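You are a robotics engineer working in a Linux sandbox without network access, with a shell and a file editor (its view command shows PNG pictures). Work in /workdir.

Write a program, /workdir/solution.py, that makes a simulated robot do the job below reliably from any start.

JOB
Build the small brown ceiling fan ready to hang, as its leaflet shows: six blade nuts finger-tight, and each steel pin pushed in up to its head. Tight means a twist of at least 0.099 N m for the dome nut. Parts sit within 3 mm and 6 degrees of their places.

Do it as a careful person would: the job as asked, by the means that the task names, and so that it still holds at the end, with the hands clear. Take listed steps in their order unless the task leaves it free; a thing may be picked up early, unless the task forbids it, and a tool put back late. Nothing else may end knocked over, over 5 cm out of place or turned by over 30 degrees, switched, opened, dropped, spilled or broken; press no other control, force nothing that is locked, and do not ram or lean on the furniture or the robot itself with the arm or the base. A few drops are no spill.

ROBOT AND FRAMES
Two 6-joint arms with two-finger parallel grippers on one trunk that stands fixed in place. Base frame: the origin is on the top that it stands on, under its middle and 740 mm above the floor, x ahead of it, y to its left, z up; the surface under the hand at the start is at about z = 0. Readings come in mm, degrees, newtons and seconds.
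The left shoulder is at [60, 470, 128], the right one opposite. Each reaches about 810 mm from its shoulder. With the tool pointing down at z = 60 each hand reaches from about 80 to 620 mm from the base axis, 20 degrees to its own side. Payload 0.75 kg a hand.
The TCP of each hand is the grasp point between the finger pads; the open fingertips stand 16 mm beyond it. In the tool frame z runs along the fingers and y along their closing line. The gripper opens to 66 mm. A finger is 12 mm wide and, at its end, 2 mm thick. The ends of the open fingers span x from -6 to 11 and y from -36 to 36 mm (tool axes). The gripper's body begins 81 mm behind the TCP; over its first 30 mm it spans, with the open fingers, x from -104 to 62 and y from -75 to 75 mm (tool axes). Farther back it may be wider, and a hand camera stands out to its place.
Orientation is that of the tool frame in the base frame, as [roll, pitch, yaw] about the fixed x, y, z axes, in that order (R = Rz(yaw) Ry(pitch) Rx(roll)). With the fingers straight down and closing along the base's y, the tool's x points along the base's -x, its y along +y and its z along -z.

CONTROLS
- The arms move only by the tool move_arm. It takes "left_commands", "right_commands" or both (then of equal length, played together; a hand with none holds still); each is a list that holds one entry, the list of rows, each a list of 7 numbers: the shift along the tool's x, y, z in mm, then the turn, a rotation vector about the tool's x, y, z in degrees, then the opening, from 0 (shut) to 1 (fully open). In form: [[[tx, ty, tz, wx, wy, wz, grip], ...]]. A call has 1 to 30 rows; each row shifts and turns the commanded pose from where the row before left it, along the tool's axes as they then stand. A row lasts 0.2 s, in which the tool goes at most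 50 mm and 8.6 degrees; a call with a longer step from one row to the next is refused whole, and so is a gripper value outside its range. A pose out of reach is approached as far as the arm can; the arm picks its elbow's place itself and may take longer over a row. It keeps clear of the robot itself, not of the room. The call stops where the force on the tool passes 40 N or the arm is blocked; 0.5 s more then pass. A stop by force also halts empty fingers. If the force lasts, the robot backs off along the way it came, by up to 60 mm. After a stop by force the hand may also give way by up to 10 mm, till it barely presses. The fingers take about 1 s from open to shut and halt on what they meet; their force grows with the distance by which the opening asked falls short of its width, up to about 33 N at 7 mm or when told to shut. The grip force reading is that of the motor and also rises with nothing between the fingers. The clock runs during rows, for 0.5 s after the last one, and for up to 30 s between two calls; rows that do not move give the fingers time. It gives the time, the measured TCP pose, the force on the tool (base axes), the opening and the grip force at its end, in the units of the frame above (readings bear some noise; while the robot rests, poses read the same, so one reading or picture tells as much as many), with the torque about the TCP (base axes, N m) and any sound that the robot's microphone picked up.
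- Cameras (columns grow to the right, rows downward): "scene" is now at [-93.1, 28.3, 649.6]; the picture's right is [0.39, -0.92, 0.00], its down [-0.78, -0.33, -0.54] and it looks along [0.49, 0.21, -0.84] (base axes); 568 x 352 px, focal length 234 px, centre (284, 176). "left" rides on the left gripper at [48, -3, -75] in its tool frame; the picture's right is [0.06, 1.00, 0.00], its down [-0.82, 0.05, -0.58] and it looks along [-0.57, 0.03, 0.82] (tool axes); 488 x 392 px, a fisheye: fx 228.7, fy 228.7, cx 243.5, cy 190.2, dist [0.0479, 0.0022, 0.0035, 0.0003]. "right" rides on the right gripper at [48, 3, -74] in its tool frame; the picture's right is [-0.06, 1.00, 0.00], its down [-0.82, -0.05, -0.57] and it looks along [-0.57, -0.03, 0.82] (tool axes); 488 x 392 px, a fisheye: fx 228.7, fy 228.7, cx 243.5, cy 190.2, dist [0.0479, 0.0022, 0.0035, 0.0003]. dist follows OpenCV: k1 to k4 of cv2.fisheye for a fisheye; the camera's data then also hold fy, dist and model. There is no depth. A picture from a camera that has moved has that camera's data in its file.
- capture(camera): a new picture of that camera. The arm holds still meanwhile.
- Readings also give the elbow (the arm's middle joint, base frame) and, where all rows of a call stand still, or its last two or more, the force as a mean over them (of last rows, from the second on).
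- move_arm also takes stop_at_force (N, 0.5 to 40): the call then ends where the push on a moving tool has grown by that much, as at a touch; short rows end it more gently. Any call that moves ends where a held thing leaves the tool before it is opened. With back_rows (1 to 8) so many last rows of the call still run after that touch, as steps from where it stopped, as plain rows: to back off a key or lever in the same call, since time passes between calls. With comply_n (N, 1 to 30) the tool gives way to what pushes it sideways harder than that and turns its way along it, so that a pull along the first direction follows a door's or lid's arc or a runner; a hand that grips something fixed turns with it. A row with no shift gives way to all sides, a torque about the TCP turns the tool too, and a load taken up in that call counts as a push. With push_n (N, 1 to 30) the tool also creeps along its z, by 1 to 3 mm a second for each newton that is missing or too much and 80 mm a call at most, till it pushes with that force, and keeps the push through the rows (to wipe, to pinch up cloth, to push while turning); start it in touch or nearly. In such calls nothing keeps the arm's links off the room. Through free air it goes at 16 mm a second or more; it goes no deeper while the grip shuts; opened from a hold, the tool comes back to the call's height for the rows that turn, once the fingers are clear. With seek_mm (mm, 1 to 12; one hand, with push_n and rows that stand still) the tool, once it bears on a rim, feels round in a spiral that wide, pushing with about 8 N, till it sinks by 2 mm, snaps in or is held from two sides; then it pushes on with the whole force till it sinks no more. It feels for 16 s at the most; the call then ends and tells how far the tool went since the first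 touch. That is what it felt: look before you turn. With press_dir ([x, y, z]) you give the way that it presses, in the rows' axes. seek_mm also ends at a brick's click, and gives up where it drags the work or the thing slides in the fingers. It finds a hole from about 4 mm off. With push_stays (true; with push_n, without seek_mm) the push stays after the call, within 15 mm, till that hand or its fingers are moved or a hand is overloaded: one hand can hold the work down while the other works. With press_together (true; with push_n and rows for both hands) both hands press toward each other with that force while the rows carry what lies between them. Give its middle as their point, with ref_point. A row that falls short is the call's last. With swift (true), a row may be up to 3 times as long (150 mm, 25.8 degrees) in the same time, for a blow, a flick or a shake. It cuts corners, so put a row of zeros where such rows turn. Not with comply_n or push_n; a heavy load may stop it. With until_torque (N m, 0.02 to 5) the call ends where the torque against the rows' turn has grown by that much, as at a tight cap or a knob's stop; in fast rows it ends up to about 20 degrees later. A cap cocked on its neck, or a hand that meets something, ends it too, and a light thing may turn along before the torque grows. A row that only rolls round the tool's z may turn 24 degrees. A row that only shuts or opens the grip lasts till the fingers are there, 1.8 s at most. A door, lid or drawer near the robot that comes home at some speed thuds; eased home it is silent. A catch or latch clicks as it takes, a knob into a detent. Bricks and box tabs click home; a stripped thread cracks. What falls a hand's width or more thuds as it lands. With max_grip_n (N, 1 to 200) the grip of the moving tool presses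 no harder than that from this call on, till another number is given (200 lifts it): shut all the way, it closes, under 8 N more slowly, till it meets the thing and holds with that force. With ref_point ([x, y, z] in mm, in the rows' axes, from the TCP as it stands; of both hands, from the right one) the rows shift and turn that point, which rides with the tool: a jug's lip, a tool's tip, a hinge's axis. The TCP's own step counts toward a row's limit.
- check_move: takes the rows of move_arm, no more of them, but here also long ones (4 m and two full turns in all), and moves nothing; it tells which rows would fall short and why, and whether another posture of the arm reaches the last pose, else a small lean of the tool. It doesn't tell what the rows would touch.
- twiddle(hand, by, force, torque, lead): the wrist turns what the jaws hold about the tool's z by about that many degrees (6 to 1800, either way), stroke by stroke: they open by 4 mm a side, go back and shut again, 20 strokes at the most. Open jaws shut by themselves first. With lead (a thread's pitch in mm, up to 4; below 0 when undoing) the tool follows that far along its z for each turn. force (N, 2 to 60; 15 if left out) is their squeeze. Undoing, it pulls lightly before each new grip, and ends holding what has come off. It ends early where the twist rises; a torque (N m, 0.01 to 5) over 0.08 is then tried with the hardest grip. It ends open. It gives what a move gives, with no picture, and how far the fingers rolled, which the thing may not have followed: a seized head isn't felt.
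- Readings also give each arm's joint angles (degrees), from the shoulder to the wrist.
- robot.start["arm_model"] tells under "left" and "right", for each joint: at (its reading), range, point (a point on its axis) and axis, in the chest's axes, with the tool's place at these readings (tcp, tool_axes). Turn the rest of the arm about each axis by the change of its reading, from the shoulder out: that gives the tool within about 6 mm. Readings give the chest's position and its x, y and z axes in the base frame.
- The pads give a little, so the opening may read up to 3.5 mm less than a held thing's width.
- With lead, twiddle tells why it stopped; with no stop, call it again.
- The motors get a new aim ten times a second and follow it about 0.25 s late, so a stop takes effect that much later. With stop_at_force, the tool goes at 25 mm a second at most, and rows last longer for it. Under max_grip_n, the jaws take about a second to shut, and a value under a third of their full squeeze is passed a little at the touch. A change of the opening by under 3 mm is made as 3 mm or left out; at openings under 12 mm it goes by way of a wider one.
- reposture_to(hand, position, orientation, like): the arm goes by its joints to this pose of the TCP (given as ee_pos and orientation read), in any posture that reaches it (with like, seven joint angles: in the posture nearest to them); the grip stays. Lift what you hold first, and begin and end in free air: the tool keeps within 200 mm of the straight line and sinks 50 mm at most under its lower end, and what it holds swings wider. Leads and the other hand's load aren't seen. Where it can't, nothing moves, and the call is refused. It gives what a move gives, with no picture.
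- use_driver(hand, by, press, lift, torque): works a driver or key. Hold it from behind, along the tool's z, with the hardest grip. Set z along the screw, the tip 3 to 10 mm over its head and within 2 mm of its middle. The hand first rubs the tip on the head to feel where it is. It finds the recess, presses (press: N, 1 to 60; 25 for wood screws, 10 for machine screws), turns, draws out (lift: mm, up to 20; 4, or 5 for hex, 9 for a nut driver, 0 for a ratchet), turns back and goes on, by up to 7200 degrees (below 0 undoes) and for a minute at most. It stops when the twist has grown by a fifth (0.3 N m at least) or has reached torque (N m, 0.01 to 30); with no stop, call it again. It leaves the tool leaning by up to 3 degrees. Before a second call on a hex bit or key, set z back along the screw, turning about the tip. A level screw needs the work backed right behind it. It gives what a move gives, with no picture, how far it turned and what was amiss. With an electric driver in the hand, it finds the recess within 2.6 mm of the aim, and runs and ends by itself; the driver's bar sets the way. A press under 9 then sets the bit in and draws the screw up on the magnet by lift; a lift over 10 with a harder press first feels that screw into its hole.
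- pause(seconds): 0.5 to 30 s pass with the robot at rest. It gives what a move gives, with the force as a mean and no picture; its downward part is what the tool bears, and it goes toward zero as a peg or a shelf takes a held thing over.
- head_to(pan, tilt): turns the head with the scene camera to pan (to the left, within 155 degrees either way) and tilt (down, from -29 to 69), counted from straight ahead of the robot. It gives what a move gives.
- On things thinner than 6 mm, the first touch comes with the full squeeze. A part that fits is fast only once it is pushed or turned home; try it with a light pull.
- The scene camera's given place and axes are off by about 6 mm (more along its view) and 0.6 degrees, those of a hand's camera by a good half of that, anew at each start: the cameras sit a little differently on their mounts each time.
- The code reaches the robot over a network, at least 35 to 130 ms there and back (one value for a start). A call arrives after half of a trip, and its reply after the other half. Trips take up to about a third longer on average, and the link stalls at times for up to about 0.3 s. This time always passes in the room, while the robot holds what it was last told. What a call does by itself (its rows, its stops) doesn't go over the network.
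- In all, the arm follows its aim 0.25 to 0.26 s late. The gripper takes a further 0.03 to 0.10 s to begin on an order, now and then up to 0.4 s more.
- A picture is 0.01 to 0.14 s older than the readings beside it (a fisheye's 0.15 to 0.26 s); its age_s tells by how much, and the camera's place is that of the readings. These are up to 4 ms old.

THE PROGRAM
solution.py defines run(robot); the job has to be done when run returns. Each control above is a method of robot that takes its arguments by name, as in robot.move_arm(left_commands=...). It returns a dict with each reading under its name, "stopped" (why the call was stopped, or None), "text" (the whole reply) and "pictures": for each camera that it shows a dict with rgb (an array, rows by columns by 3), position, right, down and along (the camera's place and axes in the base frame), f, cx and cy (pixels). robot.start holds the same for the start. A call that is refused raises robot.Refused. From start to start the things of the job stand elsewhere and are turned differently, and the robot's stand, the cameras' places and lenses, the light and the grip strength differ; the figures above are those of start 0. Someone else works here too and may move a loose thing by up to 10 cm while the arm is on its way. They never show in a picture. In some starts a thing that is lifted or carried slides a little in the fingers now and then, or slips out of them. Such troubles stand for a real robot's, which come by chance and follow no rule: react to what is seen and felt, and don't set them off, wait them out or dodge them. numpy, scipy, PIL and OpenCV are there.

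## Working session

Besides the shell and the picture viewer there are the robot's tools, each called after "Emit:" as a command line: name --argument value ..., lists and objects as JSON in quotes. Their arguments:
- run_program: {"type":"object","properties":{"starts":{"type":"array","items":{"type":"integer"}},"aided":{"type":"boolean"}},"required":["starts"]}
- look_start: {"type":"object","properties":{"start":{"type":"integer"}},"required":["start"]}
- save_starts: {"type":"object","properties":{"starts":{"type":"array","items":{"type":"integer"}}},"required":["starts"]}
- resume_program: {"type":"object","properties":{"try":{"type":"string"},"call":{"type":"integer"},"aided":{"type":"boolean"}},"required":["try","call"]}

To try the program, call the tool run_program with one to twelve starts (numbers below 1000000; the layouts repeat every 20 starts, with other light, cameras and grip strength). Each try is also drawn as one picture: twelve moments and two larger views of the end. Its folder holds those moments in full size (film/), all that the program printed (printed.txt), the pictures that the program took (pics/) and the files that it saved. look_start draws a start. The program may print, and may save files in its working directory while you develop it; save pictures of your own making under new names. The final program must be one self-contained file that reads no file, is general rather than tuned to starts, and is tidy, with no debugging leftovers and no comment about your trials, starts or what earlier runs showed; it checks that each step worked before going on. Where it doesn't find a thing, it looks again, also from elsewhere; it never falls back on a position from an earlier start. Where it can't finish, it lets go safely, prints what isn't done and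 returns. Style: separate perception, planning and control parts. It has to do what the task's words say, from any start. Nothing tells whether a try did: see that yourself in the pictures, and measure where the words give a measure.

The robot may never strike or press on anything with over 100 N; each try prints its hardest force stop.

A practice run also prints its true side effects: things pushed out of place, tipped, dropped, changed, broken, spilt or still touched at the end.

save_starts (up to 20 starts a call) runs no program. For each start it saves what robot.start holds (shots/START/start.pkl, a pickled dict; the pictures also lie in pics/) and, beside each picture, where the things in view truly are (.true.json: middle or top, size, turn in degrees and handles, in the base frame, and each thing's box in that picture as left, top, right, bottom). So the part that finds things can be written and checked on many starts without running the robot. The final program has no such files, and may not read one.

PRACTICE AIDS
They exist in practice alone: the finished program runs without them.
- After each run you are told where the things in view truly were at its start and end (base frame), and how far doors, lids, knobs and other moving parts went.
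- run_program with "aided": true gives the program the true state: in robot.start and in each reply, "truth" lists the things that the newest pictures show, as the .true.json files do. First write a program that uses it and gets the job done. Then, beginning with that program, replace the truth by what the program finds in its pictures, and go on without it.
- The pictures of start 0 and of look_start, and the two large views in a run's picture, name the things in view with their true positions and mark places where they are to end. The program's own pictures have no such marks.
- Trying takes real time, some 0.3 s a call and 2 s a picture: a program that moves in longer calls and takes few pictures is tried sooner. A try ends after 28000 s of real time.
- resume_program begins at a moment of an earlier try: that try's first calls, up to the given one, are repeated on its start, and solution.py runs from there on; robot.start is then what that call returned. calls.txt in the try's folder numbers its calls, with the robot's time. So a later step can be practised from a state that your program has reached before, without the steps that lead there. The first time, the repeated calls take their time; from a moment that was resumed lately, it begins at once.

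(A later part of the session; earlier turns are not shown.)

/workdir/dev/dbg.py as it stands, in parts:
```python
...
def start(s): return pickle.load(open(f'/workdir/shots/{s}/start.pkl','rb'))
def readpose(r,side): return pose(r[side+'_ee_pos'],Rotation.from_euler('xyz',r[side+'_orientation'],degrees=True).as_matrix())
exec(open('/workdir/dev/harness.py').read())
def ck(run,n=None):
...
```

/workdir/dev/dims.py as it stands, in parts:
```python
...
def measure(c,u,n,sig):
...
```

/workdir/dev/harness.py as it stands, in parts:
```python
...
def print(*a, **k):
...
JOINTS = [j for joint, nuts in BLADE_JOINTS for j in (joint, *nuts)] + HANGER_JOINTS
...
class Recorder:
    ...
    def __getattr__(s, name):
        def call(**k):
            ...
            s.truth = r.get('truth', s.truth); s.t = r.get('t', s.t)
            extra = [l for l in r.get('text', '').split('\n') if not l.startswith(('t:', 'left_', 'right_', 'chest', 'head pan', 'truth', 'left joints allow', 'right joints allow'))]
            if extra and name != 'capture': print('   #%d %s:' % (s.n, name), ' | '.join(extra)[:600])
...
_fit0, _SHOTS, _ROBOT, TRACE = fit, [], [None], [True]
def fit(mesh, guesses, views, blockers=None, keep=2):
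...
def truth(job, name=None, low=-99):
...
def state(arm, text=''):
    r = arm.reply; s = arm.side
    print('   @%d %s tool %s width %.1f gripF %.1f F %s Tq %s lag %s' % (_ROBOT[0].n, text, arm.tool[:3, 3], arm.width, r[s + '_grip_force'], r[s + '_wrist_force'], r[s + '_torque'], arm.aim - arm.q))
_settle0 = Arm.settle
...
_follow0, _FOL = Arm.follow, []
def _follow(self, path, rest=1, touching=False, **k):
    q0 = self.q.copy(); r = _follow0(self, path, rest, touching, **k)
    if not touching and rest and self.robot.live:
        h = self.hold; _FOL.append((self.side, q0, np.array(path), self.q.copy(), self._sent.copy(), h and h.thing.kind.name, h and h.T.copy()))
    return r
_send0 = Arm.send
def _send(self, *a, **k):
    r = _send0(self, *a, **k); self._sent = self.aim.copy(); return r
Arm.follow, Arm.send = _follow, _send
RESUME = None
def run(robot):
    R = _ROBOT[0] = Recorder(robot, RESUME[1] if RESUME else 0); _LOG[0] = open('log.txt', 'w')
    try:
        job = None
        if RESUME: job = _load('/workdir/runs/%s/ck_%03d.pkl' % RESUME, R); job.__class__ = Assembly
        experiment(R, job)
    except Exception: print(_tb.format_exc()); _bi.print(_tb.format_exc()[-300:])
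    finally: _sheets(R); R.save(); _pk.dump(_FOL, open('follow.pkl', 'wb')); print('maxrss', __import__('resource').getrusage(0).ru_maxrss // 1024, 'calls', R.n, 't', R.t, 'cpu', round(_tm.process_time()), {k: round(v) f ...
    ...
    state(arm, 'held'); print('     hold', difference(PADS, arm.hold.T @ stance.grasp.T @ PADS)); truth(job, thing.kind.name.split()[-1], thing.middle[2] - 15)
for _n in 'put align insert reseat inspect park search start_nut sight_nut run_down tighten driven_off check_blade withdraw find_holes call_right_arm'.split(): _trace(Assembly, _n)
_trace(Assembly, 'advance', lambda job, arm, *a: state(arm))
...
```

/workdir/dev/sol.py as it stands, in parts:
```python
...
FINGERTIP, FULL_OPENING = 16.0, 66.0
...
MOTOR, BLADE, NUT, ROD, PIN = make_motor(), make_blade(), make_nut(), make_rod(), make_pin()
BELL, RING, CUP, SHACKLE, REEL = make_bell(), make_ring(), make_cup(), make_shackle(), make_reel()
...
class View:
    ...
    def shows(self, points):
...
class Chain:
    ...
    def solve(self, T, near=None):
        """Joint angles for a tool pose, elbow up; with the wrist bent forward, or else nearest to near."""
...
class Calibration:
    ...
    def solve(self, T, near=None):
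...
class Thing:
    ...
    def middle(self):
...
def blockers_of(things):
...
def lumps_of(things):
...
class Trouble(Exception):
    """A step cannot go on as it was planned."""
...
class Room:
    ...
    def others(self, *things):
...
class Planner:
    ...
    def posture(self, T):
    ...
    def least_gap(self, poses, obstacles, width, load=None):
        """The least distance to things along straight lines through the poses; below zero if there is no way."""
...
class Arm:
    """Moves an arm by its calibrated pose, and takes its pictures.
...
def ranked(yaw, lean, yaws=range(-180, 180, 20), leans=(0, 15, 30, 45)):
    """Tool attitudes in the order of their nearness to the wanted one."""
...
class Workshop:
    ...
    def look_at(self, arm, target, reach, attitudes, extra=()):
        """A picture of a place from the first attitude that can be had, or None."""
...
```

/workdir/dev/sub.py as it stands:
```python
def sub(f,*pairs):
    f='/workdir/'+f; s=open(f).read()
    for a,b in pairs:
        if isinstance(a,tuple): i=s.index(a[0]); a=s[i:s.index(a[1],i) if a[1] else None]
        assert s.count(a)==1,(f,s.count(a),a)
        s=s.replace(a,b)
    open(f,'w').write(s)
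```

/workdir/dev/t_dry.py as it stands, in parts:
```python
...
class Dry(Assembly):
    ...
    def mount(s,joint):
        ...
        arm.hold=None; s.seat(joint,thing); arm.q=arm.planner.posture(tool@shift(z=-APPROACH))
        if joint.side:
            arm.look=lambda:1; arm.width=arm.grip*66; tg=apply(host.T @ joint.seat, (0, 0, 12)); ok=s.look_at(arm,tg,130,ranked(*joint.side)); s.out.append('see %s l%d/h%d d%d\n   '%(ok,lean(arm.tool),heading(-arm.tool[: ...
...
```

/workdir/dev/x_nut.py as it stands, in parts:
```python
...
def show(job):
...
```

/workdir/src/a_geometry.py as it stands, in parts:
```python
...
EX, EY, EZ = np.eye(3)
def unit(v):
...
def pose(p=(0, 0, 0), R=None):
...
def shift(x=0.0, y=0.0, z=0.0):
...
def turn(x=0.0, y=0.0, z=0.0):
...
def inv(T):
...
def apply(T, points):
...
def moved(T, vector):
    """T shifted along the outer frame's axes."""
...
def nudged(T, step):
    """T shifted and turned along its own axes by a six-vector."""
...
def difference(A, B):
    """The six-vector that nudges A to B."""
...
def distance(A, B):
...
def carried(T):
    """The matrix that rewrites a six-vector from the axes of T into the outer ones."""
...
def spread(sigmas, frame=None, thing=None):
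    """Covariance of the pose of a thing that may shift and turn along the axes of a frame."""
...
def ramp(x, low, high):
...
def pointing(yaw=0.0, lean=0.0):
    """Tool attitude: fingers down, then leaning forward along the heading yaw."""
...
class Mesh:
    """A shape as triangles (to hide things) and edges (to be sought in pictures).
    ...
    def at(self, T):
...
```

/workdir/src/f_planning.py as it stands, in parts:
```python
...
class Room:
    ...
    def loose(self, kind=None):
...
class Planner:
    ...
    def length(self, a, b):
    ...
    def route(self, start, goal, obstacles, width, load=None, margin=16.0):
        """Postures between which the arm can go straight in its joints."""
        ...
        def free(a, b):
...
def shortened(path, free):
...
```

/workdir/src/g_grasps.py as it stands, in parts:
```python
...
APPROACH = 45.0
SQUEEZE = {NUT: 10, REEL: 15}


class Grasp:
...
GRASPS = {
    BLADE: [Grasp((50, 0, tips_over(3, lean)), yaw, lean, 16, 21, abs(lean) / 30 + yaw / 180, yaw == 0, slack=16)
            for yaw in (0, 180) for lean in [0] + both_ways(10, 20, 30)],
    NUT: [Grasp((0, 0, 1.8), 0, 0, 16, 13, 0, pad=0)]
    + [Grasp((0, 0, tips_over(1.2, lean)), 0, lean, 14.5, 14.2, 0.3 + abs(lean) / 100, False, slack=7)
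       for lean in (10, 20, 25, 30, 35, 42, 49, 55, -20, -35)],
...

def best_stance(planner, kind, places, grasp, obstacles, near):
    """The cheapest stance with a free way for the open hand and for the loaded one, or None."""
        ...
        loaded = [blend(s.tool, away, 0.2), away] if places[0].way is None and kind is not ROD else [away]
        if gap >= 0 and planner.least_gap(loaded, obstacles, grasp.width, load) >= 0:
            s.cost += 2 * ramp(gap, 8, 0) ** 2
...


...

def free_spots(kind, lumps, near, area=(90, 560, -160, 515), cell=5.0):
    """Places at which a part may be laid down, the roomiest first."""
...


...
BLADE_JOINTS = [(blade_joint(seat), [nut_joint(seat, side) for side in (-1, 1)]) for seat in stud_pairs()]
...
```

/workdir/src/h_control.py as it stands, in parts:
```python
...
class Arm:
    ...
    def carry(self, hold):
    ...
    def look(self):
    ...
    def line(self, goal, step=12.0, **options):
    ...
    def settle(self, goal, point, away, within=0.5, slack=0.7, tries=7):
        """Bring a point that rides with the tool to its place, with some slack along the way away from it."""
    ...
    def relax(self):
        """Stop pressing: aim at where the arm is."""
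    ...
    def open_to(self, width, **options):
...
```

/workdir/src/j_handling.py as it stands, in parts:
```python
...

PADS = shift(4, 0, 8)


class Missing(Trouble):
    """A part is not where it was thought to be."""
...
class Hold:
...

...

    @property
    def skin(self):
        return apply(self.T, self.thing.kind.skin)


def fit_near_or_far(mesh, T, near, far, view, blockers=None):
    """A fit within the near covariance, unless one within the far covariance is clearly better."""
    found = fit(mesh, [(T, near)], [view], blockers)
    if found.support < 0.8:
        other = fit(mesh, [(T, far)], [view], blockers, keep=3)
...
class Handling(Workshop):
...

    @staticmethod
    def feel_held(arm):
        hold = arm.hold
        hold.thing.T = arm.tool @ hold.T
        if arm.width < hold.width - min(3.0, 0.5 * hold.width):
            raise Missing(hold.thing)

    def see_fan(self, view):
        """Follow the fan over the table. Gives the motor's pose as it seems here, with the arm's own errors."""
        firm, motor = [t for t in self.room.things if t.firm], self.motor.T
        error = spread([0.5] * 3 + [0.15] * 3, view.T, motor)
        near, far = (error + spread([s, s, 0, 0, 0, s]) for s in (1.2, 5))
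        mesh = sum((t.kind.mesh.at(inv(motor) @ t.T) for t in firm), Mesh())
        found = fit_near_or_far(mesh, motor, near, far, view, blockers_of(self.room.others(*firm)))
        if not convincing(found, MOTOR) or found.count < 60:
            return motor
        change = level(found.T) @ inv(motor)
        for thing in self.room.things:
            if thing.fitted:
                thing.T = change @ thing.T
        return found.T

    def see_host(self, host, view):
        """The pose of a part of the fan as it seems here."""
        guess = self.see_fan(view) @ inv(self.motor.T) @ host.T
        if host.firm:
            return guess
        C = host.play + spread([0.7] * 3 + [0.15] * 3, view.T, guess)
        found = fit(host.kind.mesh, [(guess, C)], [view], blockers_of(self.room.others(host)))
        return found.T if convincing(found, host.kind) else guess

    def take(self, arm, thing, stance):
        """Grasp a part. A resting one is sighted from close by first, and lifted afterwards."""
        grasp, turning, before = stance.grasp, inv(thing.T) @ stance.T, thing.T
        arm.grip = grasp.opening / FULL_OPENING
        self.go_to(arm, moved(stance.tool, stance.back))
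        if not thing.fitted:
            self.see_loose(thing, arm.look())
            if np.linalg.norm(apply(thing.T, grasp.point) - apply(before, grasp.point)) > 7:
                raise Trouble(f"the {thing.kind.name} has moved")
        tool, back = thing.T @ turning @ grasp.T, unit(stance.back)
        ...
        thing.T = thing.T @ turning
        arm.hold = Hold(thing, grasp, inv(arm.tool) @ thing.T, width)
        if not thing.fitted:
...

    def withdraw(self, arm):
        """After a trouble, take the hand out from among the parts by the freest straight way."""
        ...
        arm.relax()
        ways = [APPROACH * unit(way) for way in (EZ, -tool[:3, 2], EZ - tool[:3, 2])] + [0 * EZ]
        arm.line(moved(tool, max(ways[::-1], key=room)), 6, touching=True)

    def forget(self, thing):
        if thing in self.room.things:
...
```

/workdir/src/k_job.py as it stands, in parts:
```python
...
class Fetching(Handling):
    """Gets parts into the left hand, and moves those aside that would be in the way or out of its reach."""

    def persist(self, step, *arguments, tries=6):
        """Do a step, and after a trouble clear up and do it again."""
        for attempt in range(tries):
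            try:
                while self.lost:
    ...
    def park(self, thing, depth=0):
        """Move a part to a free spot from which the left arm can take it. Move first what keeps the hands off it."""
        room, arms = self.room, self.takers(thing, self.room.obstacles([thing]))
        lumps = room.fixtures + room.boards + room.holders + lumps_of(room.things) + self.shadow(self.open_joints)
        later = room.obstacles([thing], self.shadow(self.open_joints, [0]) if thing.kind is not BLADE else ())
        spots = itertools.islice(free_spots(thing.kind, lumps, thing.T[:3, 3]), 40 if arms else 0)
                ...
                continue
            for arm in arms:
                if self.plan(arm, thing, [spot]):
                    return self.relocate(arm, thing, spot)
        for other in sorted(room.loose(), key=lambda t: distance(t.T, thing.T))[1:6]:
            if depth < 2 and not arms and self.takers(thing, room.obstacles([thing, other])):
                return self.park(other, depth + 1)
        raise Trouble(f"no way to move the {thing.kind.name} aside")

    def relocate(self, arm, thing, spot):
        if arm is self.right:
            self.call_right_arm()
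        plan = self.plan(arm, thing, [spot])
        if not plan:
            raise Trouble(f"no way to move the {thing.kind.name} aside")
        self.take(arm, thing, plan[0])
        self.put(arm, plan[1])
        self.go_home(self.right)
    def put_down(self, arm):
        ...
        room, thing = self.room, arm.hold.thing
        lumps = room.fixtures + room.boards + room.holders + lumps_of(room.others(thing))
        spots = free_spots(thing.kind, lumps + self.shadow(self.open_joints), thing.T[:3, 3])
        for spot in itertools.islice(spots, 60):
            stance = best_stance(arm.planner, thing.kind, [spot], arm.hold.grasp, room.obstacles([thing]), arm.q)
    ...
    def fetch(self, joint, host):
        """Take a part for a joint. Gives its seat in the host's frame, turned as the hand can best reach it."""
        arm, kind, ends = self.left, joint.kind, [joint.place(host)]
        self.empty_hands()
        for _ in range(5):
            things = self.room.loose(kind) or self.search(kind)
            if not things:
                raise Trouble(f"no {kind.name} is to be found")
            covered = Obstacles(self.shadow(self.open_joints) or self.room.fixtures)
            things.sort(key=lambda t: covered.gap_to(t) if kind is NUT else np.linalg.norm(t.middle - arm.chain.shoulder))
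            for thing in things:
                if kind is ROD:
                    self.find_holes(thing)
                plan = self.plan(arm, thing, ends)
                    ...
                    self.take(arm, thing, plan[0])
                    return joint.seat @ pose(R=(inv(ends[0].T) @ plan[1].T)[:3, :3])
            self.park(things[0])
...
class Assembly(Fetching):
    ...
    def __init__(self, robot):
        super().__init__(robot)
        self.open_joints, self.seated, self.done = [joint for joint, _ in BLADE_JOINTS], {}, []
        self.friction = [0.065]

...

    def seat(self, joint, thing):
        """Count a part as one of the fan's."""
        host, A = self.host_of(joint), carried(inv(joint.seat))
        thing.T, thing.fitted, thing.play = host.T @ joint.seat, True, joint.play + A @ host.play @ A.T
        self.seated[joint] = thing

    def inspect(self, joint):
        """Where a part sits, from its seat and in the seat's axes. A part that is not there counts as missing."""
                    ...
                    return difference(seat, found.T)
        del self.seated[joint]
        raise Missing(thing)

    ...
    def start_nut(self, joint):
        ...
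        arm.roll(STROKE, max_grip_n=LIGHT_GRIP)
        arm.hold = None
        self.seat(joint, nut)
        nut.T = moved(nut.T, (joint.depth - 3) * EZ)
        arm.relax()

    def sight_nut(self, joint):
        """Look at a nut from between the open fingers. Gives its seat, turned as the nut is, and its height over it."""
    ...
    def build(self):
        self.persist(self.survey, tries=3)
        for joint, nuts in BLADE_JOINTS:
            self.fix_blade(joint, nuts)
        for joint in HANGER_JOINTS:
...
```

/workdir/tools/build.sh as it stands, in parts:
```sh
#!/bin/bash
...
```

```bash
cd /workdir; cat > /tmp/e2.py <<'EOF'
exec(open('dev/sub.py').read())
s=open('src/j_handling.py').read()
a=s.index('    @staticmethod\n    def poise('); b=s.index('    def withdraw(self, arm):')
s=s[:a]+'''    @staticmethod
    def poise(arm, goal, way, point, within=0.6):
        """Stop the held part short of its place by that way, with a point of it exactly in line."""
        tool = moved(goal, way) @ inv(arm.hold.T)
        arm.line(moved(tool, 6 * unit(way)), 9, rest=0, touching=True)
        arm.line(tool, 4)
        arm.settle(tool, apply(arm.hold.T, point), way, within)

    def advance(self, arm, goal, way, short):
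        """Go straight on against a way till the held part is that short of its place. Gives the distance left."""
        left = self.left_to(arm, goal, way)
        guard = {"stop_at_force": 24} if left > short + 12 else {}
        arm.line(moved(arm.tool, way * (short - left)), 3 if abs(left - short) < 20 else 5, touching=True, **guard)
        return self.left_to(arm, goal, way)

    def left_to(self, arm, goal, way):
        self.feel_held(arm)
        return (arm.hold.thing.T - goal)[:3, 3] @ way

    def back_off(self, arm, joint, goal, way):
        arm.relax()
        self.advance(arm, goal, way, joint.peek @ joint.way)

    def insert(self, arm, joint, host, seat):
        """Slide the held part onto its seat, in stages. Where it does not go in, back off and aim anew."""
        way = host.T[:3, :3] @ joint.way
        across = unit(np.cross(way, arm.tool[:3, 1]))
        stages = [(joint.depth - 6, 3.3)] + [(joint.depth - 15, 5)] * (joint.depth > 20) + [(-2.5, 7)]
        for a, b in TRIALS:
            seen = self.align(arm, host, seat, joint.peek)
            goal = moved(seen @ seat, a * across + b * np.cross(way, across))
            self.poise(arm, goal, (joint.depth + 3) * way, joint.tip)
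            for short, allowance in stages:
                self.advance(arm, goal, way, short)
                self.see_held(arm, arm.look())
                if (apply(arm.hold.thing.T, joint.tip) - apply(goal, joint.tip)) @ way > short + allowance:
                    break
            else:
                return
            self.back_off(arm, joint, goal, way)
        raise Trouble(f"the {joint.kind.name} does not go in")

    def see_rocking(self, view, bore, guess, sway):
        """Fit the parts round a pin's bore as one body, which may have rocked that far. Gives the bore's pose."""
        near = [t for t in self.room.things if t.fitted and np.linalg.norm(t.middle - bore[:3, 3]) < 125]
        mesh = sum((t.kind.mesh.at(inv(bore) @ t.T) for t in near), Mesh())
        foot = self.motor.T @ shift(z=60)
        rocking = np.degrees(sway / distance(foot, bore))
        C = spread([0.8, 0.5 + 0.4 * sway, 0.2, rocking, 0.2, 1], foot, bore) + spread([0.3] * 3 + [0.1] * 3, view.T, bore)
        return fit(mesh, [(guess, C)], [view], blockers_of(self.room.others(*near)), keep=3).T

    def insert_pin(self, arm, joint, host, seat):
        """Set the held pin into its hole, deep enough to stay there.

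        The fan rocks under a light push, so each step counts only as far as the fan has not given way to it. Inside,
        the pin goes along the bore's proper line, which turns a twisted host back, and wriggles so as not to jam.
        """
        way, height = host.T[:3, :3] @ joint.way, shift(z=seat[2, 3])
        for a, b in TRIALS:
            seen = self.align(arm, host, seat, joint.peek)
            bore = pose((seen @ height)[:3, 3], host.T[:3, :3])
            goal = bore @ inv(height) @ seat
            mouth = pose((seen @ seat)[:3, 3] + a * bore[:3, 0] + b * EZ, goal[:3, :3])
            self.poise(arm, mouth, (joint.depth + 3) * way, joint.tip)
            upright = self.see_rocking(arm.look(), host.T @ height, bore, 1.5)
            left, sway = self.advance(arm, mouth, way, joint.depth - 6.5), 3.0
            for _ in range(5):
                rocked = self.see_rocking(arm.look(), host.T @ height, moved(upright, -sway * way), 4)
                sway = (upright - rocked)[:3, 3] @ way
                inside = joint.depth - left - sway
                if inside < 3:
                    break
                if sway > 2.5:
                    left = self.advance(arm, goal, way, left + sway - 1)
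                if inside > PIN_INSIDE - 3.5:
                    return
                lefts = np.linspace(left, max(left - 10, joint.depth - PIN_INSIDE), 4)[1:]
                for left, lift in zip(lefts, (1.2, -1.2, 0)):
                    arm.line(moved(goal, left * way + lift * EZ) @ inv(arm.hold.T), 3, rest=0, touching=True)
                left, sway = self.left_to(arm, goal, way), 3.0
            self.back_off(arm, joint, goal, way)
        raise Trouble("the pin does not go in")

    @staticmethod
    def let_go(arm, back=None):
        hold = arm.hold
        hold.thing.T = arm.tool @ hold.T
        arm.carry(None)
        arm.relax()
        arm.open_to(hold.grasp.opening)
        arm.line(arm.tool @ shift(z=-APPROACH) if back is None else moved(arm.tool, back), 8)

'''+s[b:]
open('src/j_handling.py','w').write(s)
sub('src/j_handling.py',
('PADS = shift(4, 0, 8)\n','PADS = shift(4, 0, 8)\nTRIALS = ((0, 0), (0, 0), (1.3, 0), (-1.3, 0), (0, 1.3), (0, -1.3))\nPIN_INSIDE = 24.0\n'),
('arm.hold = Hold(thing, grasp, inv(arm.tool) @ thing.T, width)','arm.carry(Hold(thing, grasp, inv(arm.tool) @ thing.T, width))'),
('''                arm.hold = None
        obstacles''','''                arm.hold = None
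        arm.carry(arm.hold)
        obstacles'''),
('''        ways = [APPROACH * unit(way) for way in (EZ, -tool[:3, 2], EZ - tool[:3, 2])] + [0 * EZ]
''','''        ways = [APPROACH * unit(way) for way in (EZ, -tool[:3, 2], EZ - tool[:3, 2])] + [0 * EZ]
        if arm.hold and arm.hold.thing.kind is PIN:
            ways.append(-APPROACH * arm.hold.thing.T[:3, 2])
'''),
('''    @property
    def skin(self):
        return apply(self.T, self.thing.kind.skin)
''','''    @property
    def skin(self):
        return apply(self.T, self.thing.kind.skin)

    @property
    def slid(self):
        """How the part has shifted and turned between the pads, from where the grasp should have it."""
        return difference(PADS, self.T @ self.grasp.T @ PADS)
'''))

s=open('src/k_job.py').read()
a=s.index('    def inspect(self, joint):'); b=s.index('    def sight_nut(self, joint):')
s=s[:a]+'''    def measure(self, joint, view, seen):
        """Where a part sits, from its seat on the host as seen and in the seat's axes; None if it does not show."""
        thing, seat, way = self.seated[joint], seen @ joint.seat, joint.seat[:3, :3].T @ joint.way
        near, far = (joint.play + np.diag(np.r_[s * way, 0, 0, spin * (joint.period == 180)] ** 2)
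                     for s, spin in ((1.5, 2), (8, 12)))
        guess = seat @ inv(self.host_of(joint).T @ joint.seat) @ thing.T
        found = fit_near_or_far(thing.kind.mesh, guess, near, far, view, blockers_of(self.room.others(thing)))
        return difference(seat, found.T) if convincing(found, thing.kind) else None

    def inspect(self, joint):
        """Measure a part, from further sides if need be. One that shows from none counts as missing."""
        arm, host = self.left, self.host_of(joint)
        for side in (joint.side, (-40, 45), (-100, 30)):
            target = apply(host.T @ joint.seat, (0, 0, 12))
            view = self.look_at(arm, target, 130, ranked(*side)) if side else arm.look()
            off = view and self.measure(joint, view, self.see_host(host, view))
            if off is not None:
                return off
        raise Missing(self.seated.pop(joint))

    def reseat(self, joint, off, short=-2.5):
        """Take hold of a part that sits proud or turned, and bring it that near to its seat."""
        arm, thing, host = self.left, self.seated[joint], self.host_of(joint)
        thing.T = nudged(host.T @ joint.seat, off)
        place, obstacles = joint.place(host, 3), self.room.obstacles([thing])
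        place.T = thing.T
        stances = [best_stance(arm.planner, thing.kind, [place], grasp, obstacles, arm.q, carrying=False)
                   for grasp in GRASPS[thing.kind] if grasp.mounts]
        if not any(stances):
            raise Trouble(f"the {thing.kind.name} cannot be reached to set it right")
        stance = min(filter(None, stances), key=lambda s: s.cost + s.grasp.cost)
        goal = host.T @ joint.seat @ inv(thing.T) @ stance.T
        self.take(arm, thing, stance)
        try:
            arm.line(pose(thing.T[:3, 3], goal[:3, :3]) @ inv(arm.hold.T), 3, touching=True)
            self.advance(arm, goal, unit(place.way), short)
        finally:
            self.let_go(arm)
            self.seat(joint, thing, max(short, 0))

    def bring(self, joint):
        """Fetch a part and put it on. One that slips from the fingers on the way in may have dropped into place."""
        arm, host = self.left, self.host_of(joint)
        seat = self.fetch(joint, host)
        thing = arm.hold.thing
        try:
            (self.insert_pin if joint.kind is PIN else self.insert)(arm, joint, host, seat)
        except Missing:
            if np.linalg.norm((thing.T - host.T @ seat)[:3, 3]) > joint.depth + 1:
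                raise
        self.let_go(arm)
        self.seat(joint, thing, joint.depth - PIN_INSIDE if joint.kind is PIN else 0)

    def set_right(self, joint):
        for _ in range(4):
            off = self.inspect(joint)
            proud = joint.seat[:3, :3] @ off[:3] @ joint.way
            if proud < {BLADE: 5.5, REEL: 3.5}.get(joint.kind, 2.5) and (joint.period != 180 or abs(off[5]) < 6):
                return
            self.reseat(joint, off)
        raise Trouble(f"the {joint.kind.name} does not sit in its place")

    def pinch(self, bore, attitude, edge):
        """Close the fingertips on a pin's head and on the far side of its host. Gives the opening that is left.

        The far finger stays where it is and backs the host, so the fan is not pushed over.
        """
        arm = self.left
        tool = pinching(bore, attitude, edge, FULL_OPENING + 10)
        arm.line(tool @ shift(z=-8), 8)
        arm.settle(tool @ shift(z=-8), FINGERTIP * EZ, -tool[:3, 2], 1.0)
        arm.line(tool, 3)
        arm.settle(tool, FINGERTIP * EZ, bore[:3, 1], 0.7, slack=0.5)
        for width in np.arange(FULL_OPENING - 7, PINCHED - 5, -5):
            arm.grip = width / FULL_OPENING
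            arm.line(pinching(bore, attitude, edge, max(width, PINCHED - 2) + 2), 3, touching=True, max_grip_n=200)
            if arm.width > width + 2.5:
                break
        width = arm.open_to(arm.width - 6)
        arm.open_to(width + 14)
        arm.line(arm.tool @ shift(z=-APPROACH), 8)
        return width

    def press_home(self, joint):
        """Pinch a pin in. The fingertips must take its head but let its point pass, which the opening shows."""
        arm, pin, host = self.left, self.seated[joint], self.host_of(joint)
        height, edge = shift(z=joint.seat[2, 3]), PINCH_EDGE
        for _ in range(5):
            attitude = pinch_attitude(arm.planner, host.T @ height, self.room.obstacles([pin]))
            arm.grip = 1.0
            self.go_to(arm, pinching(host.T @ height, attitude, edge + APPROACH, FULL_OPENING + 10))
            view = arm.look()
            seen = self.see_host(host, view)
            off = self.measure(joint, view, seen)
            if off is not None and -off[2] > 21:
                self.reseat(joint, off, 10)
                continue
            width = self.pinch(pose((seen @ height)[:3, 3], host.T[:3, :3]), attitude, edge)
            if PINCHED - 3 < width < PINCHED + 0.5:
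                return self.seat(joint, pin)
            if width < PINCHED and off is None:
                self.inspect(joint)
            edge += 1.2 * np.sign(width - PINCHED)
        raise Trouble("the pin does not go in up to its head")

    def mount(self, joint):
        if joint not in self.seated:
            self.bring(joint)
        (self.press_home if joint.kind is PIN else self.set_right)(joint)

    def set_nut(self, joint, goal):
        """Lower the held nut onto its stud, anew where the hand has strayed on the way down."""
        arm = self.left
        for _ in range(4):
            self.poise(arm, goal, (joint.depth + 2.5) * EZ, joint.tip, 0.55)
            self.advance(arm, goal, EZ, joint.depth - 4.5)
            if np.linalg.norm((arm.hold.thing.T - goal)[:2, 3]) < 1.2:
                return

    def start_nut(self, joint):
        """Set a nut on its stud with the wrist wound back, give it a first turn and see that it has taken."""
        arm, motor = self.left, self.motor
        seat = self.fetch(joint, motor)
        nut = arm.hold.thing
        seat = seat @ turn(z=arm.chain.solve(motor.T @ seat @ inv(arm.hold.T))[5] + STROKE / 2)
        for attempt in range(4):
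            goal = self.align(arm, motor, seat, joint.peek) @ seat
            if (np.abs(arm.hold.slid) > (2, 2, 3.5, 6, 6, 20)).any():
                break
            self.set_nut(joint, goal)
            arm.roll(STROKE, max_grip_n=LIGHT_GRIP)
            view = arm.look()
            self.see_held(arm, view)
            off = (nut.T - self.see_fan(view) @ joint.seat)[:3, 3]
            if off[2] < joint.depth - 1 + 0.3 * attempt and np.linalg.norm(off[:2]) < 1.6:
                arm.carry(None)
                self.seat(joint, nut, joint.depth - 3)
                return arm.relax()
            arm.roll(-STROKE - 15)
            arm.open_to(0, max_grip_n=SQUEEZE[NUT])
            self.back_off(arm, joint, goal, EZ)
        self.put_down(arm)
        raise Trouble("the nut does not take to its stud")

'''+s[b:]
open('src/k_job.py','w').write(s)
sub('src/k_job.py',
('''    def seat(self, joint, thing):
        """Count a part as one of the fan's."""
        host, A = self.host_of(joint), carried(inv(joint.seat))
        thing.T, thing.fitted, thing.play = host.T @ joint.seat, True, joint.play + A @ host.play @ A.T
''','''    def seat(self, joint, thing, proud=0.0):
        """Count a part as one of the fan's."""
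        host, A = self.host_of(joint), carried(inv(joint.seat))
        thing.T = host.T @ moved(joint.seat, proud * joint.way)
        thing.fitted, thing.play = True, joint.play + A @ host.play @ A.T
'''),
('''        arm, kind, ends = self.left, joint.kind, [joint.place(host)]
        self.empty_hands()
''','''        arm, kind, ends = self.left, joint.kind, [joint.place(host)]

        def turned_seat(stance):
            return joint.seat @ pose(R=(inv(ends[0].T) @ stance.T)[:3, :3])

        if arm.hold and arm.hold.thing.kind is kind and arm.hold.grasp.mounts:
            stance = best_stance(arm.planner, kind, ends, arm.hold.grasp, self.room.obstacles([arm.hold.thing]), arm.q)
            if stance:
                return turned_seat(stance)
        self.empty_hands()
'''),
('return joint.seat @ pose(R=(inv(ends[0].T) @ plan[1].T)[:3, :3])','return turned_seat(plan[1])'),
('''            del self.seated[joint]
            raise Missing(nut)''','''            raise Missing(self.seated.pop(joint))'''))
sub('src/g_grasps.py',
('def best_stance(planner, kind, places, grasp, obstacles, near):','def best_stance(planner, kind, places, grasp, obstacles, near, carrying=True):'),
('if gap >= 0 and planner.least_gap(loaded, obstacles, grasp.width, load) >= 0:','if gap >= 0 and (not carrying or planner.least_gap(loaded, obstacles, grasp.width, load) >= 0):'),
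('SQUEEZE = {NUT: 10, REEL: 15}\n','SQUEEZE = {NUT: 10, REEL: 15}\nPINCHED, PINCH_EDGE = 37.5, 4.0\n'),
('def free_spots(','''def pinching(bore, attitude, edge, width):
    """The tool's pose with its fingertips that far from a bore's line, and one of them at the bore's far end."""
    return bore @ pose((0, width / 2 - 14, 0), pointing(*attitude)) @ shift(-4.4, 0, -FINGERTIP - edge)


def pinch_attitude(planner, bore, obstacles):
    """The yaw and lean in which to pinch a pin, with the camera looking down on it if that can be had."""
    costs = {}
    for attitude in [(180, -lean) for lean in (25, 35, 45, 55)] + [(0, lean) for lean in (0, 15, 30, 40, 50)]:
        tools = [pinching(bore, attitude, PINCH_EDGE + back, FULL_OPENING + 10) for back in (0, APPROACH)]
        gap = min(planner.least_gap(tools, obstacles, FULL_OPENING),
                  planner.least_gap([pinching(bore, attitude, PINCH_EDGE, PINCHED + 14)], obstacles, PINCHED + 14))
        if gap >= 0:
            strain = sum(planner.strain(planner.posture(tool)) for tool in tools)
            costs[attitude] = strain + abs(attitude[1] + 35) / 100 + ramp(gap, 4, 0)
    if not costs:
        raise Trouble("the pin cannot be reached to press it home")
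    return min(costs, key=costs.get)


def free_spots('''))
sub('dev/harness.py',
("'put align insert reseat inspect park search start_nut sight_nut run_down tighten driven_off check_blade withdraw find_holes call_right_arm'","'put align insert insert_pin pinch press_home set_nut reseat inspect measure park search start_nut sight_nut run_down tighten check_blade withdraw find_holes call_right_arm'"),
("RESUME = None\ndef run(robot):\n","""RESUME, LIMIT = None, 900
_rock0 = Assembly.see_rocking
def _rock(self, view, bore, *a):
    r = _rock0(self, view, bore, *a); print('   rocking', difference(bore, r)); truth(self, 'shackle' if bore[2, 3] > 200 else 'rod', 60); return r
Assembly.see_rocking = _rock
class Overtime(BaseException): pass
def _watchdog(seconds):
    import threading, ctypes, signal
    main = threading.get_ident()
    def bark():
        _tm.sleep(seconds); ctypes.pythonapi.PyThreadState_SetAsyncExc(ctypes.c_ulong(main), ctypes.py_object(Overtime)); _tm.sleep(90); _os._exit(3)
    threading.Thread(target=bark, daemon=True).start()
def run(robot):
    _watchdog(LIMIT)
"""),
("    except Exception: print(","    except (Exception, Overtime): print("),
("""    if not touching and rest and self.robot.live:
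        h = self.hold; _FOL.append((self.side, q0, np.array(path), self.q.copy(), self._sent.copy(), h and h.thing.kind.name, h and h.T.copy()))""",
"""    if self.robot.live:
        h = self.hold; _FOL.append((self.side, _ROBOT[0].n, q0, np.array(path)[-1], self.q.copy(), self.aim.copy(), self.bias.copy(), touching, self.sure, h and h.thing.kind.name))"""),
("""_send0 = Arm.send
def _send(self, *a, **k):
    r = _send0(self, *a, **k); self._sent = self.aim.copy(); return r
Arm.follow, Arm.send = _follow, _send
""","Arm.follow = _follow\n"),
("arm.tool[:3, 3], arm.width, r[s + '_grip_force'], r[s + '_wrist_force'], r[s + '_torque'], arm.aim - arm.q))","arm.tool[:3, 3], arm.width, r[s + '_grip_force'], r[s + '_wrist_force'], r[s + '_torque'], arm.bias))"),
("Tq %s lag %s'","Tq %s bias %s'"),
("if not l.startswith(('t:',","if not (l.startswith('stops so far') or l.startswith(('t:',"),
("'right joints allow'))]","'right joints allow')))]"),
("job.__class__ = Assembly\n","job.__class__ = Assembly; _upgrade(job)\n"),
("class Overtime(","""def _upgrade(job):
    for arm in (job.left, job.right):
        if not hasattr(arm, 'bias'): arm.carry(arm.hold); arm.sure = False
class Overtime("""))
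EOF
python /tmp/e2.py; tools/build.sh; export OPENBLAS_NUM_THREADS=1; cat dev/dbg.py | head -20; timeout 100 python - <<'EOF'
exec(open('/workdir/dev/dbg.py').read())
import builtins; print=builtins.print
for n,js in ((76,[10]),(245,[15]),(330,[17])):
    job=ck('026_start3',n); arm=job.left
    for j in js:
        joint=JOINTS[j]; host=job.host_of(joint); bore=host.T@shift(z=joint.seat[2,3])
        extra=job.shadow([j for j,_ in BLADE_JOINTS],[0])
        att=pinch_attitude(arm.planner,bore,job.room.obstacles(extra=extra)); print(j,att,arm.planner.posture(pinching(bore,att,4,76)), [ (a,round(arm.planner.least_gap([pinching(bore,a,4+b,76) for b in (0,45)],job.room.obstacles(extra=extra),66),1)) for a in [(180, -lean) for lean in (25, 35, 45, 55)] + [(0, lean) for lean in (0, 15, 30, 40, 50)]])
EOF
```

```text
import sys,pickle,time,glob,json,os;sys.path[:0]=['/workdir/dev']
exec(compile(''.join(open(f).read() for f in sorted(glob.glob('/workdir/src/*.py'))),'/workdir/dev/sol.py','exec'))
open('/workdir/dev/sol.py','w').write(''.join(open(f).read() for f in sorted(glob.glob('/workdir/src/*.py'))))
np.set_printoptions(precision=2,suppress=True,linewidth=200)
NOB=np.zeros((0,3,3))
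def draw(view,items=(),s=2,size=None,centre=None,mask=False,text=''):
    H,W=view.rgb.shape[:2];g=-1 if view.dist is not None else 1
    m=view.size/2 if centre is None else view.project(np.array(centre,float));w,h=(W,H) if size is None else (size,size)
    A=np.array([[g*s,0,s*w/2-g*s*m[0]],[0,g*s,s*h/2-g*s*m[1]]],float);src=view.rgb[...,::-1].copy()
    if mask: src[cv2.morphologyEx(view.free,cv2.MORPH_GRADIENT,np.ones((2,2)))>0]=(255,0,255)
    im=cv2.warpAffine(src,A,(int(w*s),int(h*s)),flags=cv2.INTER_CUBIC)
    for it in items:
        o=Outline(view,it[0],it[1],it[3] if len(it)>3 else NOB,2000)
        for p in view.project(apply(it[1],o.local))@A[:,:2].T+A[:,2]: cv2.circle(im,tuple(p.round().astype(int)),0,it[2] if len(it)>2 else (0,255,0),-1)
    cv2.putText(im,str(text),(3,14),0,.45,(0,255,255));return im
def sheet(ims,cols,out='/workdir/view/a.png'):
    h=max(i.shape[0] for i in ims);w=max(i.shape[1] for i in ims);M=np.zeros((h*-(-len(ims)//cols),w*cols,3),np.uint8)
    for k,i in enumerate(ims): M[k//cols*h:k//cols*h+i.shape[0],k%cols*w:k%cols*w+i.shape[1]]=i
    cv2.imwrite(out,M)
def start(s): return pickle.load(open(f'/workdir/shots/{s}/start.pkl','rb'))Traceback (most recent call last):
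  File "<stdin>", line 8, in <module>
  File "/workdir/dev/sol.py", line 1406, in pinch_attitude
    raise Trouble("the pin cannot be reached to press it home")
Trouble: the pin cannot be reached to press it home
```

```bash
cd /workdir; python - <<'EOF'
exec(open('dev/sub.py').read())
import re
for f in ('src/k_job.py','src/g_grasps.py'):
    s=open(f).read().replace('FULL_OPENING + 10','PINCH_WIDE'); open(f,'w').write(s)
sub('src/g_grasps.py',('PINCHED, PINCH_EDGE = 37.5, 4.0','PINCHED, PINCH_WIDE, PINCH_EDGE = 37.5, FULL_OPENING - 10, 4.0'),
('planner.least_gap([pinching(bore, attitude, PINCH_EDGE, PINCHED + 14)], obstacles, PINCHED + 14))','planner.least_gap([pinching(bore, attitude, PINCH_EDGE, PINCHED)], obstacles, PINCHED + 18))'),
('''    """The tool's pose with its fingertips that far from a bore's line, and one of them at the bore's far end."""''','''    """The tool's pose with its fingertips' edge that far from a bore's line, centred on a width from its far end."""'''))
sub('src/k_job.py',('max(width, PINCHED - 2) + 2)','max(width - 2, PINCHED))'),('arm.open_to(width + 14)','arm.open_to(width + 18)'))
EOF
tools/build.sh; export OPENBLAS_NUM_THREADS=1; timeout 100 python - <<'EOF'
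exec(open('/workdir/dev/dbg.py').read())
import builtins; print=builtins.print
for n,js in ((76,[10]),(245,[15]),(330,[17])):
    job=ck('026_start3',n); arm=job.left
    for j in js:
        joint=JOINTS[j]; host=job.host_of(joint); bore=host.T@shift(z=joint.seat[2,3])
        extra=job.shadow([j for j,_ in BLADE_JOINTS],[0])
        print([ (a,round(arm.planner.least_gap([pinching(bore,a,4+b,56) for b in (0,45)],job.room.obstacles(extra=extra),66),1)) for a in [(180, -lean) for lean in (25, 35, 45, 55)] + [(0, lean) for lean in (0, 15, 30, 40, 50)]])
        att=pinch_attitude(arm.planner,bore,job.room.obstacles(extra=extra)); print(j,att,arm.planner.posture(pinching(bore,att,4,56)))
EOF
```

```text
[((180, -25), np.float64(-8.0)), ((180, -35), np.float64(-5.5)), ((180, -45), np.float64(4.5)), ((180, -55), np.float64(4.4)), ((0, 0), np.float64(-12.7)), ((0, 15), np.float64(-12.5)), ((0, 30), np.float64(-8.7)), ((0, 40), np.float64(-10.2)), ((0, 50), np.float64(4.4))]
10 (180, -45) [-69.17   1.83 118.22  54.47  55.89  79.23]
[((180, -25), np.float64(4.4)), ((180, -35), np.float64(4.4)), ((180, -45), np.float64(4.4)), ((180, -55), np.float64(4.4)), ((0, 0), -99.0), ((0, 15), np.float64(4.4)), ((0, 30), np.float64(4.4)), ((0, 40), np.float64(4.4)), ((0, 50), np.float64(4.4))]
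15 (180, -35) [-64.34  -3.69  87.6   32.05  80.77 114.87]
[((180, -25), np.float64(4.4)), ((180, -35), np.float64(4.4)), ((180, -45), np.float64(4.4)), ((180, -55), np.float64(4.4)), ((0, 0), -99.0), ((0, 15), np.float64(4.4)), ((0, 30), np.float64(4.4)), ((0, 40), np.float64(4.4)), ((0, 50), np.float64(4.4))]
17 (180, -35) [-64.19  -2.73  79.72  31.47  86.45 118.89]
```

```bash
cd /workdir; export OPENBLAS_NUM_THREADS=1; cat dev/why.py | head -30; (timeout 250 python dev/t_dry.py v 4 14 17 > /tmp/d1.txt 2>&1 & timeout 250 python dev/t_dry.py v 6 15 > /tmp/d2.txt 2>&1; wait); cut -c1-330 /tmp/d1.txt /tmp/d2.txt | grep -v "^    see\|^ *$" | head -40; sed -n '/    def length/,$p' src/f_planning.py
```

```text
def culprit(planner,room,tool,width,without,load=None):
    q=planner.posture(tool)
    if q is None: return 'unreach'
    out=[]
    items=[('fix',[p]) for p in room.fixtures]+[('board',[p]) for p in room.boards]+[('holder',[p]) for p in room.holders]+[(t.kind.name,lumps_of([t])) for t in room.others(*without)]
    for n,l in items:
        g=planner.gap(q,Obstacles(l),width,load,table=False)
        if g<0: out.append('%s %.1f'%(n,g))
    return ','.join(out) or 'ok'
def why(planner,room,t,place,grasps=None):
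    for g in grasps or GRASPS[t.kind]:
        pts,m=hand_skin(g.opening); load=apply(inv(g.T),t.kind.skin); res=[]
        for a in np.arange(0,360,place.period or 45):
            T=place.T@turn(z=a); tool=T@g.T
            if tool[2,2]>0 or place.way is None and abs(angle_between(tool[:3,1],EZ)-90)>8: continue
            way=APPROACH*EZ if place.way is None else place.way
            low=(apply(tool,pts)[:,2]-m).min()
            res.append('h%.0f: '%heading(tool[:3,2])+('table %.1f'%low if low<-1.5 else '|'.join([culprit(planner,room,tool,g.opening,[t]),culprit(planner,room,tool@shift(z=-APPROACH),g.opening,[t]),culprit(planner,room,moved(tool,0.1*way),g.width,[t],load if place.way is None else None),culprit(planner,room,moved(tool,way),g.width,[t],load)])))
        print(t.kind.name,g.point,'lean %.0f'%angle_between(g.T[:3,2],-EZ),res)
def topview(room,extra=(),pts=(),out='/workdir/view/a.png',s=1.2):
    im=np.full((int(640*s),int(1000*s),3),255,np.uint8)
    def px(p): p=np.array(p,float); return np.rint(np.stack([(560-p[...,1])*s,(620-p[...,0])*s],-1)).astype(np.int32)
    for L,col in ((room.fixtures+room.boards+room.holders,(150,150,150)),(extra,(255,180,180)),(lumps_of(room.things),(30,60,150))):
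        for l,T in L: cv2.polylines(im,[cv2.convexHull(px(apply(T,l.corners)))],True,col,1)
    for p,col in pts: cv2.circle(im,tuple(map(int,px(p))),4,col,-1)
    cv2.imwrite(out,im)
025_start4 FAIL no way to move the blade aside cpu 22 parks ['l:bell', 'l:nut(', 'l:trim', 'l:reel']
    l:bell(153,219)l25/h44 c0.6 ->put(180,-70) l:blad(377,7)l9/h1 c0.5 ->l9/h-178 q[-58   6 109 -15  69 132]
    l:nut(497,345)l0/h135 c0.6 ; l:nut(450,257)l0/h-128 c0.5 ; l:nut(413,80)l19/h103 c6.2 ->put(300,10) l:blad(389,-91)l29/h0 c2.4 ->l29/h-58 q[-48  19  95 -15  35  24]
    l:nut(479,185)l0/h-153 c0.3 ; l:nut(472,99)l0/h-129 c1.2 ; l:trim(380,276)l25/h29 c0.6 ->put(210,50) l:reel(428,349)l43/h91 c3.2 ->put(150,300)
025_start14 FAIL no way to move the blade aside cpu 14 parks ['l:nut(']
    l:blad(362,-13)l0/h2 c0.5 ->l0/h179 q[-65   5 111   2  64 117]
    l:nut(487,270)l0/h-156 c0.3 ; l:nut(464,76)l0/h-165 c0.9 ; l:nut(422,86)l19/h168 c5.1 ->put(300,-10)
025_start17 FAIL no free way for the arm cpu 26 parks ['r:nut(', 'r:nut(']
    r:nut(411,74)l42/h84 c1.3 ->put(170,-90) r:nut(410,111)l54/h105 c4.5 ->put(160,40) l:blad(343,-1)l0/h1 c0.7 ->l0/h179 q[-65   5 111   1  63 116]
    l:nut(426,254)l0/h-153 c0.2 ; l:nut(452,194)l0/h-163 c0.2 ; l:blad(361,-115)l29/h-2 c5.1 ->l29/h-60 q[-51  20  94  -7  35  16]
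    l:nut(480,139)l0/h-145 c0.3 ; l:nut(160,40)l0/h-125 c0.2 ; l:trim(361,242)l24/h-104 c0.7
024_start6 FAIL no way to move the blade aside cpu 21 parks ['l:bell', 'r:nut(', 'r:nut(']
    l:bell(176,215)l52/h30 c0.5 ->put(180,20) r:nut(406,89)l55/h108 c4.4 ->put(200,260) l:blad(392,-9)l0/h2 c0.7 ->l0/h179 q[-62   5 111   0  68 121]
    l:nut(490,245)l0/h-138 c0.3 ; l:nut(452,265)l0/h-129 c0.2 ; r:nut(439,91)l49/h89 c1.7 ->put(310,-10)
025_start15 FAIL no way to move the blade aside cpu 21 parks ['l:bell', 'l:nut(']
    l:bell(158,223)l24/h60 c0.6 ->put(170,-80) l:blad(343,-2)l9/h-3 c0.6 ->l9/h179 q[-60   8 108  -8  69 126]
    l:nut(492,304)l0/h175 c1.7 ; l:nut(369,393)l0/h-134 c0.2 ; l:nut(407,95)l19/h-36 c5.8 ->put(300,-10)
    def length(self, a, b):
        return np.linalg.norm((a - b) * self.REACH, axis=-1)

    def route(self, start, goal, obstacles, width, load=None, margin=16.0):
        """Postures between which the arm can go straight in its joints."""
        ends = [(q, self.gap(q, obstacles, width, load) - 1) for q in (start, goal)]

        def free(a, b):
            n = int(self.length(a, b) / 12) + 2
            for k in self.random.permutation(n):
                q = a + (b - a) * k / (n - 1)
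                needed = min([margin] + [gap + 0.12 * self.length(q, end) for end, gap in ends])
                if self.gap(q, obstacles, width, load) < needed:
                    return False
            return True

        if free(start, goal):
            return [start, goal]
        trees = [[[start]], [[goal]]]
        for k in range(500):
            tree, other = trees[k % 2], trees[1 - k % 2]
            scatter = min(0.4 + k / 60, 2.5) * np.array([14, 12, 14, 14, 16, 25])
            q = start + (goal - start) * self.random.random() + scatter * (self.random.normal(size=6) - np.eye(6)[1])
            q = np.clip(q, self.limits[:, 0], self.limits[:, 1])
            branch = min(tree, key=lambda path: self.length(path[-1], q))
            q = branch[-1] + (q - branch[-1]) * min(1.0, 300 / (self.length(branch[-1], q) + 1e-9))
            if self.posture(self.calibration.tool(q)) is None or not free(branch[-1], q):
                continue
            tree.append(branch + [q])
            meet = min(other, key=lambda path: self.length(path[-1], q))
            if free(q, meet[-1]):
                return shortened((tree[-1] + meet[::-1])[::-1 if k % 2 else 1], free)
        raise Trouble("no free way for the arm")

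    def vantages(self, target, reach, attitudes, obstacles, width=FULL_OPENING, load=None):
        """Those postures with the given yaws and leans from which the camera sees a target beyond the fingers."""
        for yaw, lean in attitudes:
            tool = pose(target, pointing(yaw, lean))
            q = self.posture(tool @ pose(-self.calibration.mount()[:3, 3] - reach * (rot(-15 * EY) @ EZ)))
            if q is not None and self.gap(q, obstacles, width, load) > 15:
                yield q


def shortened(path, free):
    result, i = [path[0]], 0
    while i < len(path) - 1:
        i = next(j for j in range(len(path) - 1, i, -1) if j == i + 1 or free(path[i], path[j]))
        result.append(path[i])
    return result
```

```bash
cd /workdir; python - <<'EOF'
exec(open('dev/sub.py').read())
sub('src/f_planning.py',
('''        trees = [[[start]], [[goal]]]
        for k in range(500):
''','''        trees = [[[start]], [[goal]]]
        for tree in trees:
            tool = self.calibration.tool(tree[0][0])
            for way in (EZ, -tool[:3, 2], unit(EZ - tool[:3, 2])):
                q = self.posture(moved(tool, 70 * way))
                if q is not None and free(tree[0][0], q):
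                    tree.append(tree[0] + [q])
        for first, last in itertools.product(*trees):
            if free(first[-1], last[-1]):
                return shortened(first + last[::-1], free)
        for k in range(400):
'''),
('''        raise Trouble("no free way for the arm")
''','''        if margin > 5:
            return self.route(start, goal, obstacles, width, load, margin / 2, widening / 2)
        raise Trouble("no free way for the arm")
'''),
('load=None, margin=16.0):','load=None, margin=16.0, widening=0.12):'),
('gap + 0.12 * self.length(q, end)','gap + widening * self.length(q, end)'))
sub('src/k_job.py',
('''        room, arms = self.room, self.takers(thing, self.room.obstacles([thing]))
        lumps = room.fixtures + room.boards + room.holders + lumps_of(room.things) + self.shadow(self.open_joints)
''','''        room, arms = self.room, self.takers(thing, self.room.obstacles([thing]))
        lumps = self.taken_room(thing) + lumps_of([thing])
'''),
('''            for arm in arms:
                if self.plan(arm, thing, [spot]):
                    return self.relocate(arm, thing, spot)
''','''            plans = {arm: self.plan(arm, thing, [spot]) for arm in arms}
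            costs = {arm: sum(s.cost for s in plan) + 2 * (arm is self.right) for arm, plan in plans.items() if plan}
            if costs:
                return self.relocate(min(costs, key=costs.get), thing, spot)
'''),
('''        raise Trouble(f"no way to move the {thing.kind.name} aside")

    def relocate(''','''        raise Trouble(f"no way to move the {thing.kind.name} aside")

    def taken_room(self, thing):
        """The lumps among which a part has to be laid down. The berth is kept for blades that are out of reach."""
        room = self.room
        berth = self.berth if thing.kind is not BLADE and room.loose(BLADE) else []
        return (room.fixtures + room.boards + room.holders + lumps_of(room.others(thing))
                + self.shadow(self.open_joints) + berth)

    def relocate('''),
('''        lumps = room.fixtures + room.boards + room.holders + lumps_of(room.others(thing))
        spots = free_spots(thing.kind, lumps + self.shadow(self.open_joints), thing.T[:3, 3])
        for spot in itertools.islice(spots, 60):''','''        for spot in itertools.islice(free_spots(thing.kind, self.taken_room(thing), thing.T[:3, 3]), 60):'''),
('''        self.persist(self.survey, tries=3)
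''','''        self.persist(self.survey, tries=3)
        self.berth = lumps_of(sorted(self.room.loose(BLADE), key=lambda t: t.middle[1])[-1:])
'''),
('''    """Gets parts into the left hand, and moves those aside that would be in the way or out of its reach."""
''','''    """Gets parts into the left hand, and moves those aside that would be in the way or out of its reach."""

    def __init__(self, robot):
        super().__init__(robot)
        self.open_joints, self.berth = [joint for joint, _ in BLADE_JOINTS], []
'''),
('''        self.open_joints, self.seated, self.done = [joint for joint, _ in BLADE_JOINTS], {}, []
        self.friction = [0.065]''','''        self.seated, self.done, self.friction = {}, [], [0.065]'''))
sub('dev/t_dry.py',("        if joint.side:","        if joint.kind is PIN: s.out.append('pinch %s'%(pinch_attitude(arm.planner,host.T@shift(z=joint.seat[2,3]),s.room.obstacles([thing])),))\n        elif joint.side:"))
EOF
tools/build.sh; export OPENBLAS_NUM_THREADS=1; (timeout 400 python dev/t_dry.py q 4 14 17 > /tmp/d1.txt 2>&1 & timeout 400 python dev/t_dry.py q 6 15 0 > /tmp/d2.txt 2>&1; wait); cut -c1-330 /tmp/d1.txt /tmp/d2.txt
```

```text
025_start4 FAIL no way to move the blade aside cpu 21 parks ['l:bell', 'r:nut(', 'l:trim', 'l:reel']
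025_start14 OK cpu 45 parks ['r:nut(', 'r:blad', 'l:reel', 'r:blad', 'l:nut(', 'l:nut(']
025_start17 OK cpu 55 parks ['r:nut(', 'r:nut(', 'l:trim', 'l:reel', 'l:nut(', 'l:shac', 'r:blad']
024_start6 FAIL no way to move the blade aside cpu 21 parks ['l:bell', 'r:nut(', 'r:nut(']
025_start15 OK cpu 64 parks ['l:bell', 'l:nut(', 'r:blad', 'l:shac', 'l:reel', 'r:blad', 'l:nut(', 'l:nut(', 'l:trim']
024_start0 OK cpu 53 parks ['r:nut(', 'r:blad', 'l:reel', 'l:nut(', 'r:blad', 'l:nut(']
```

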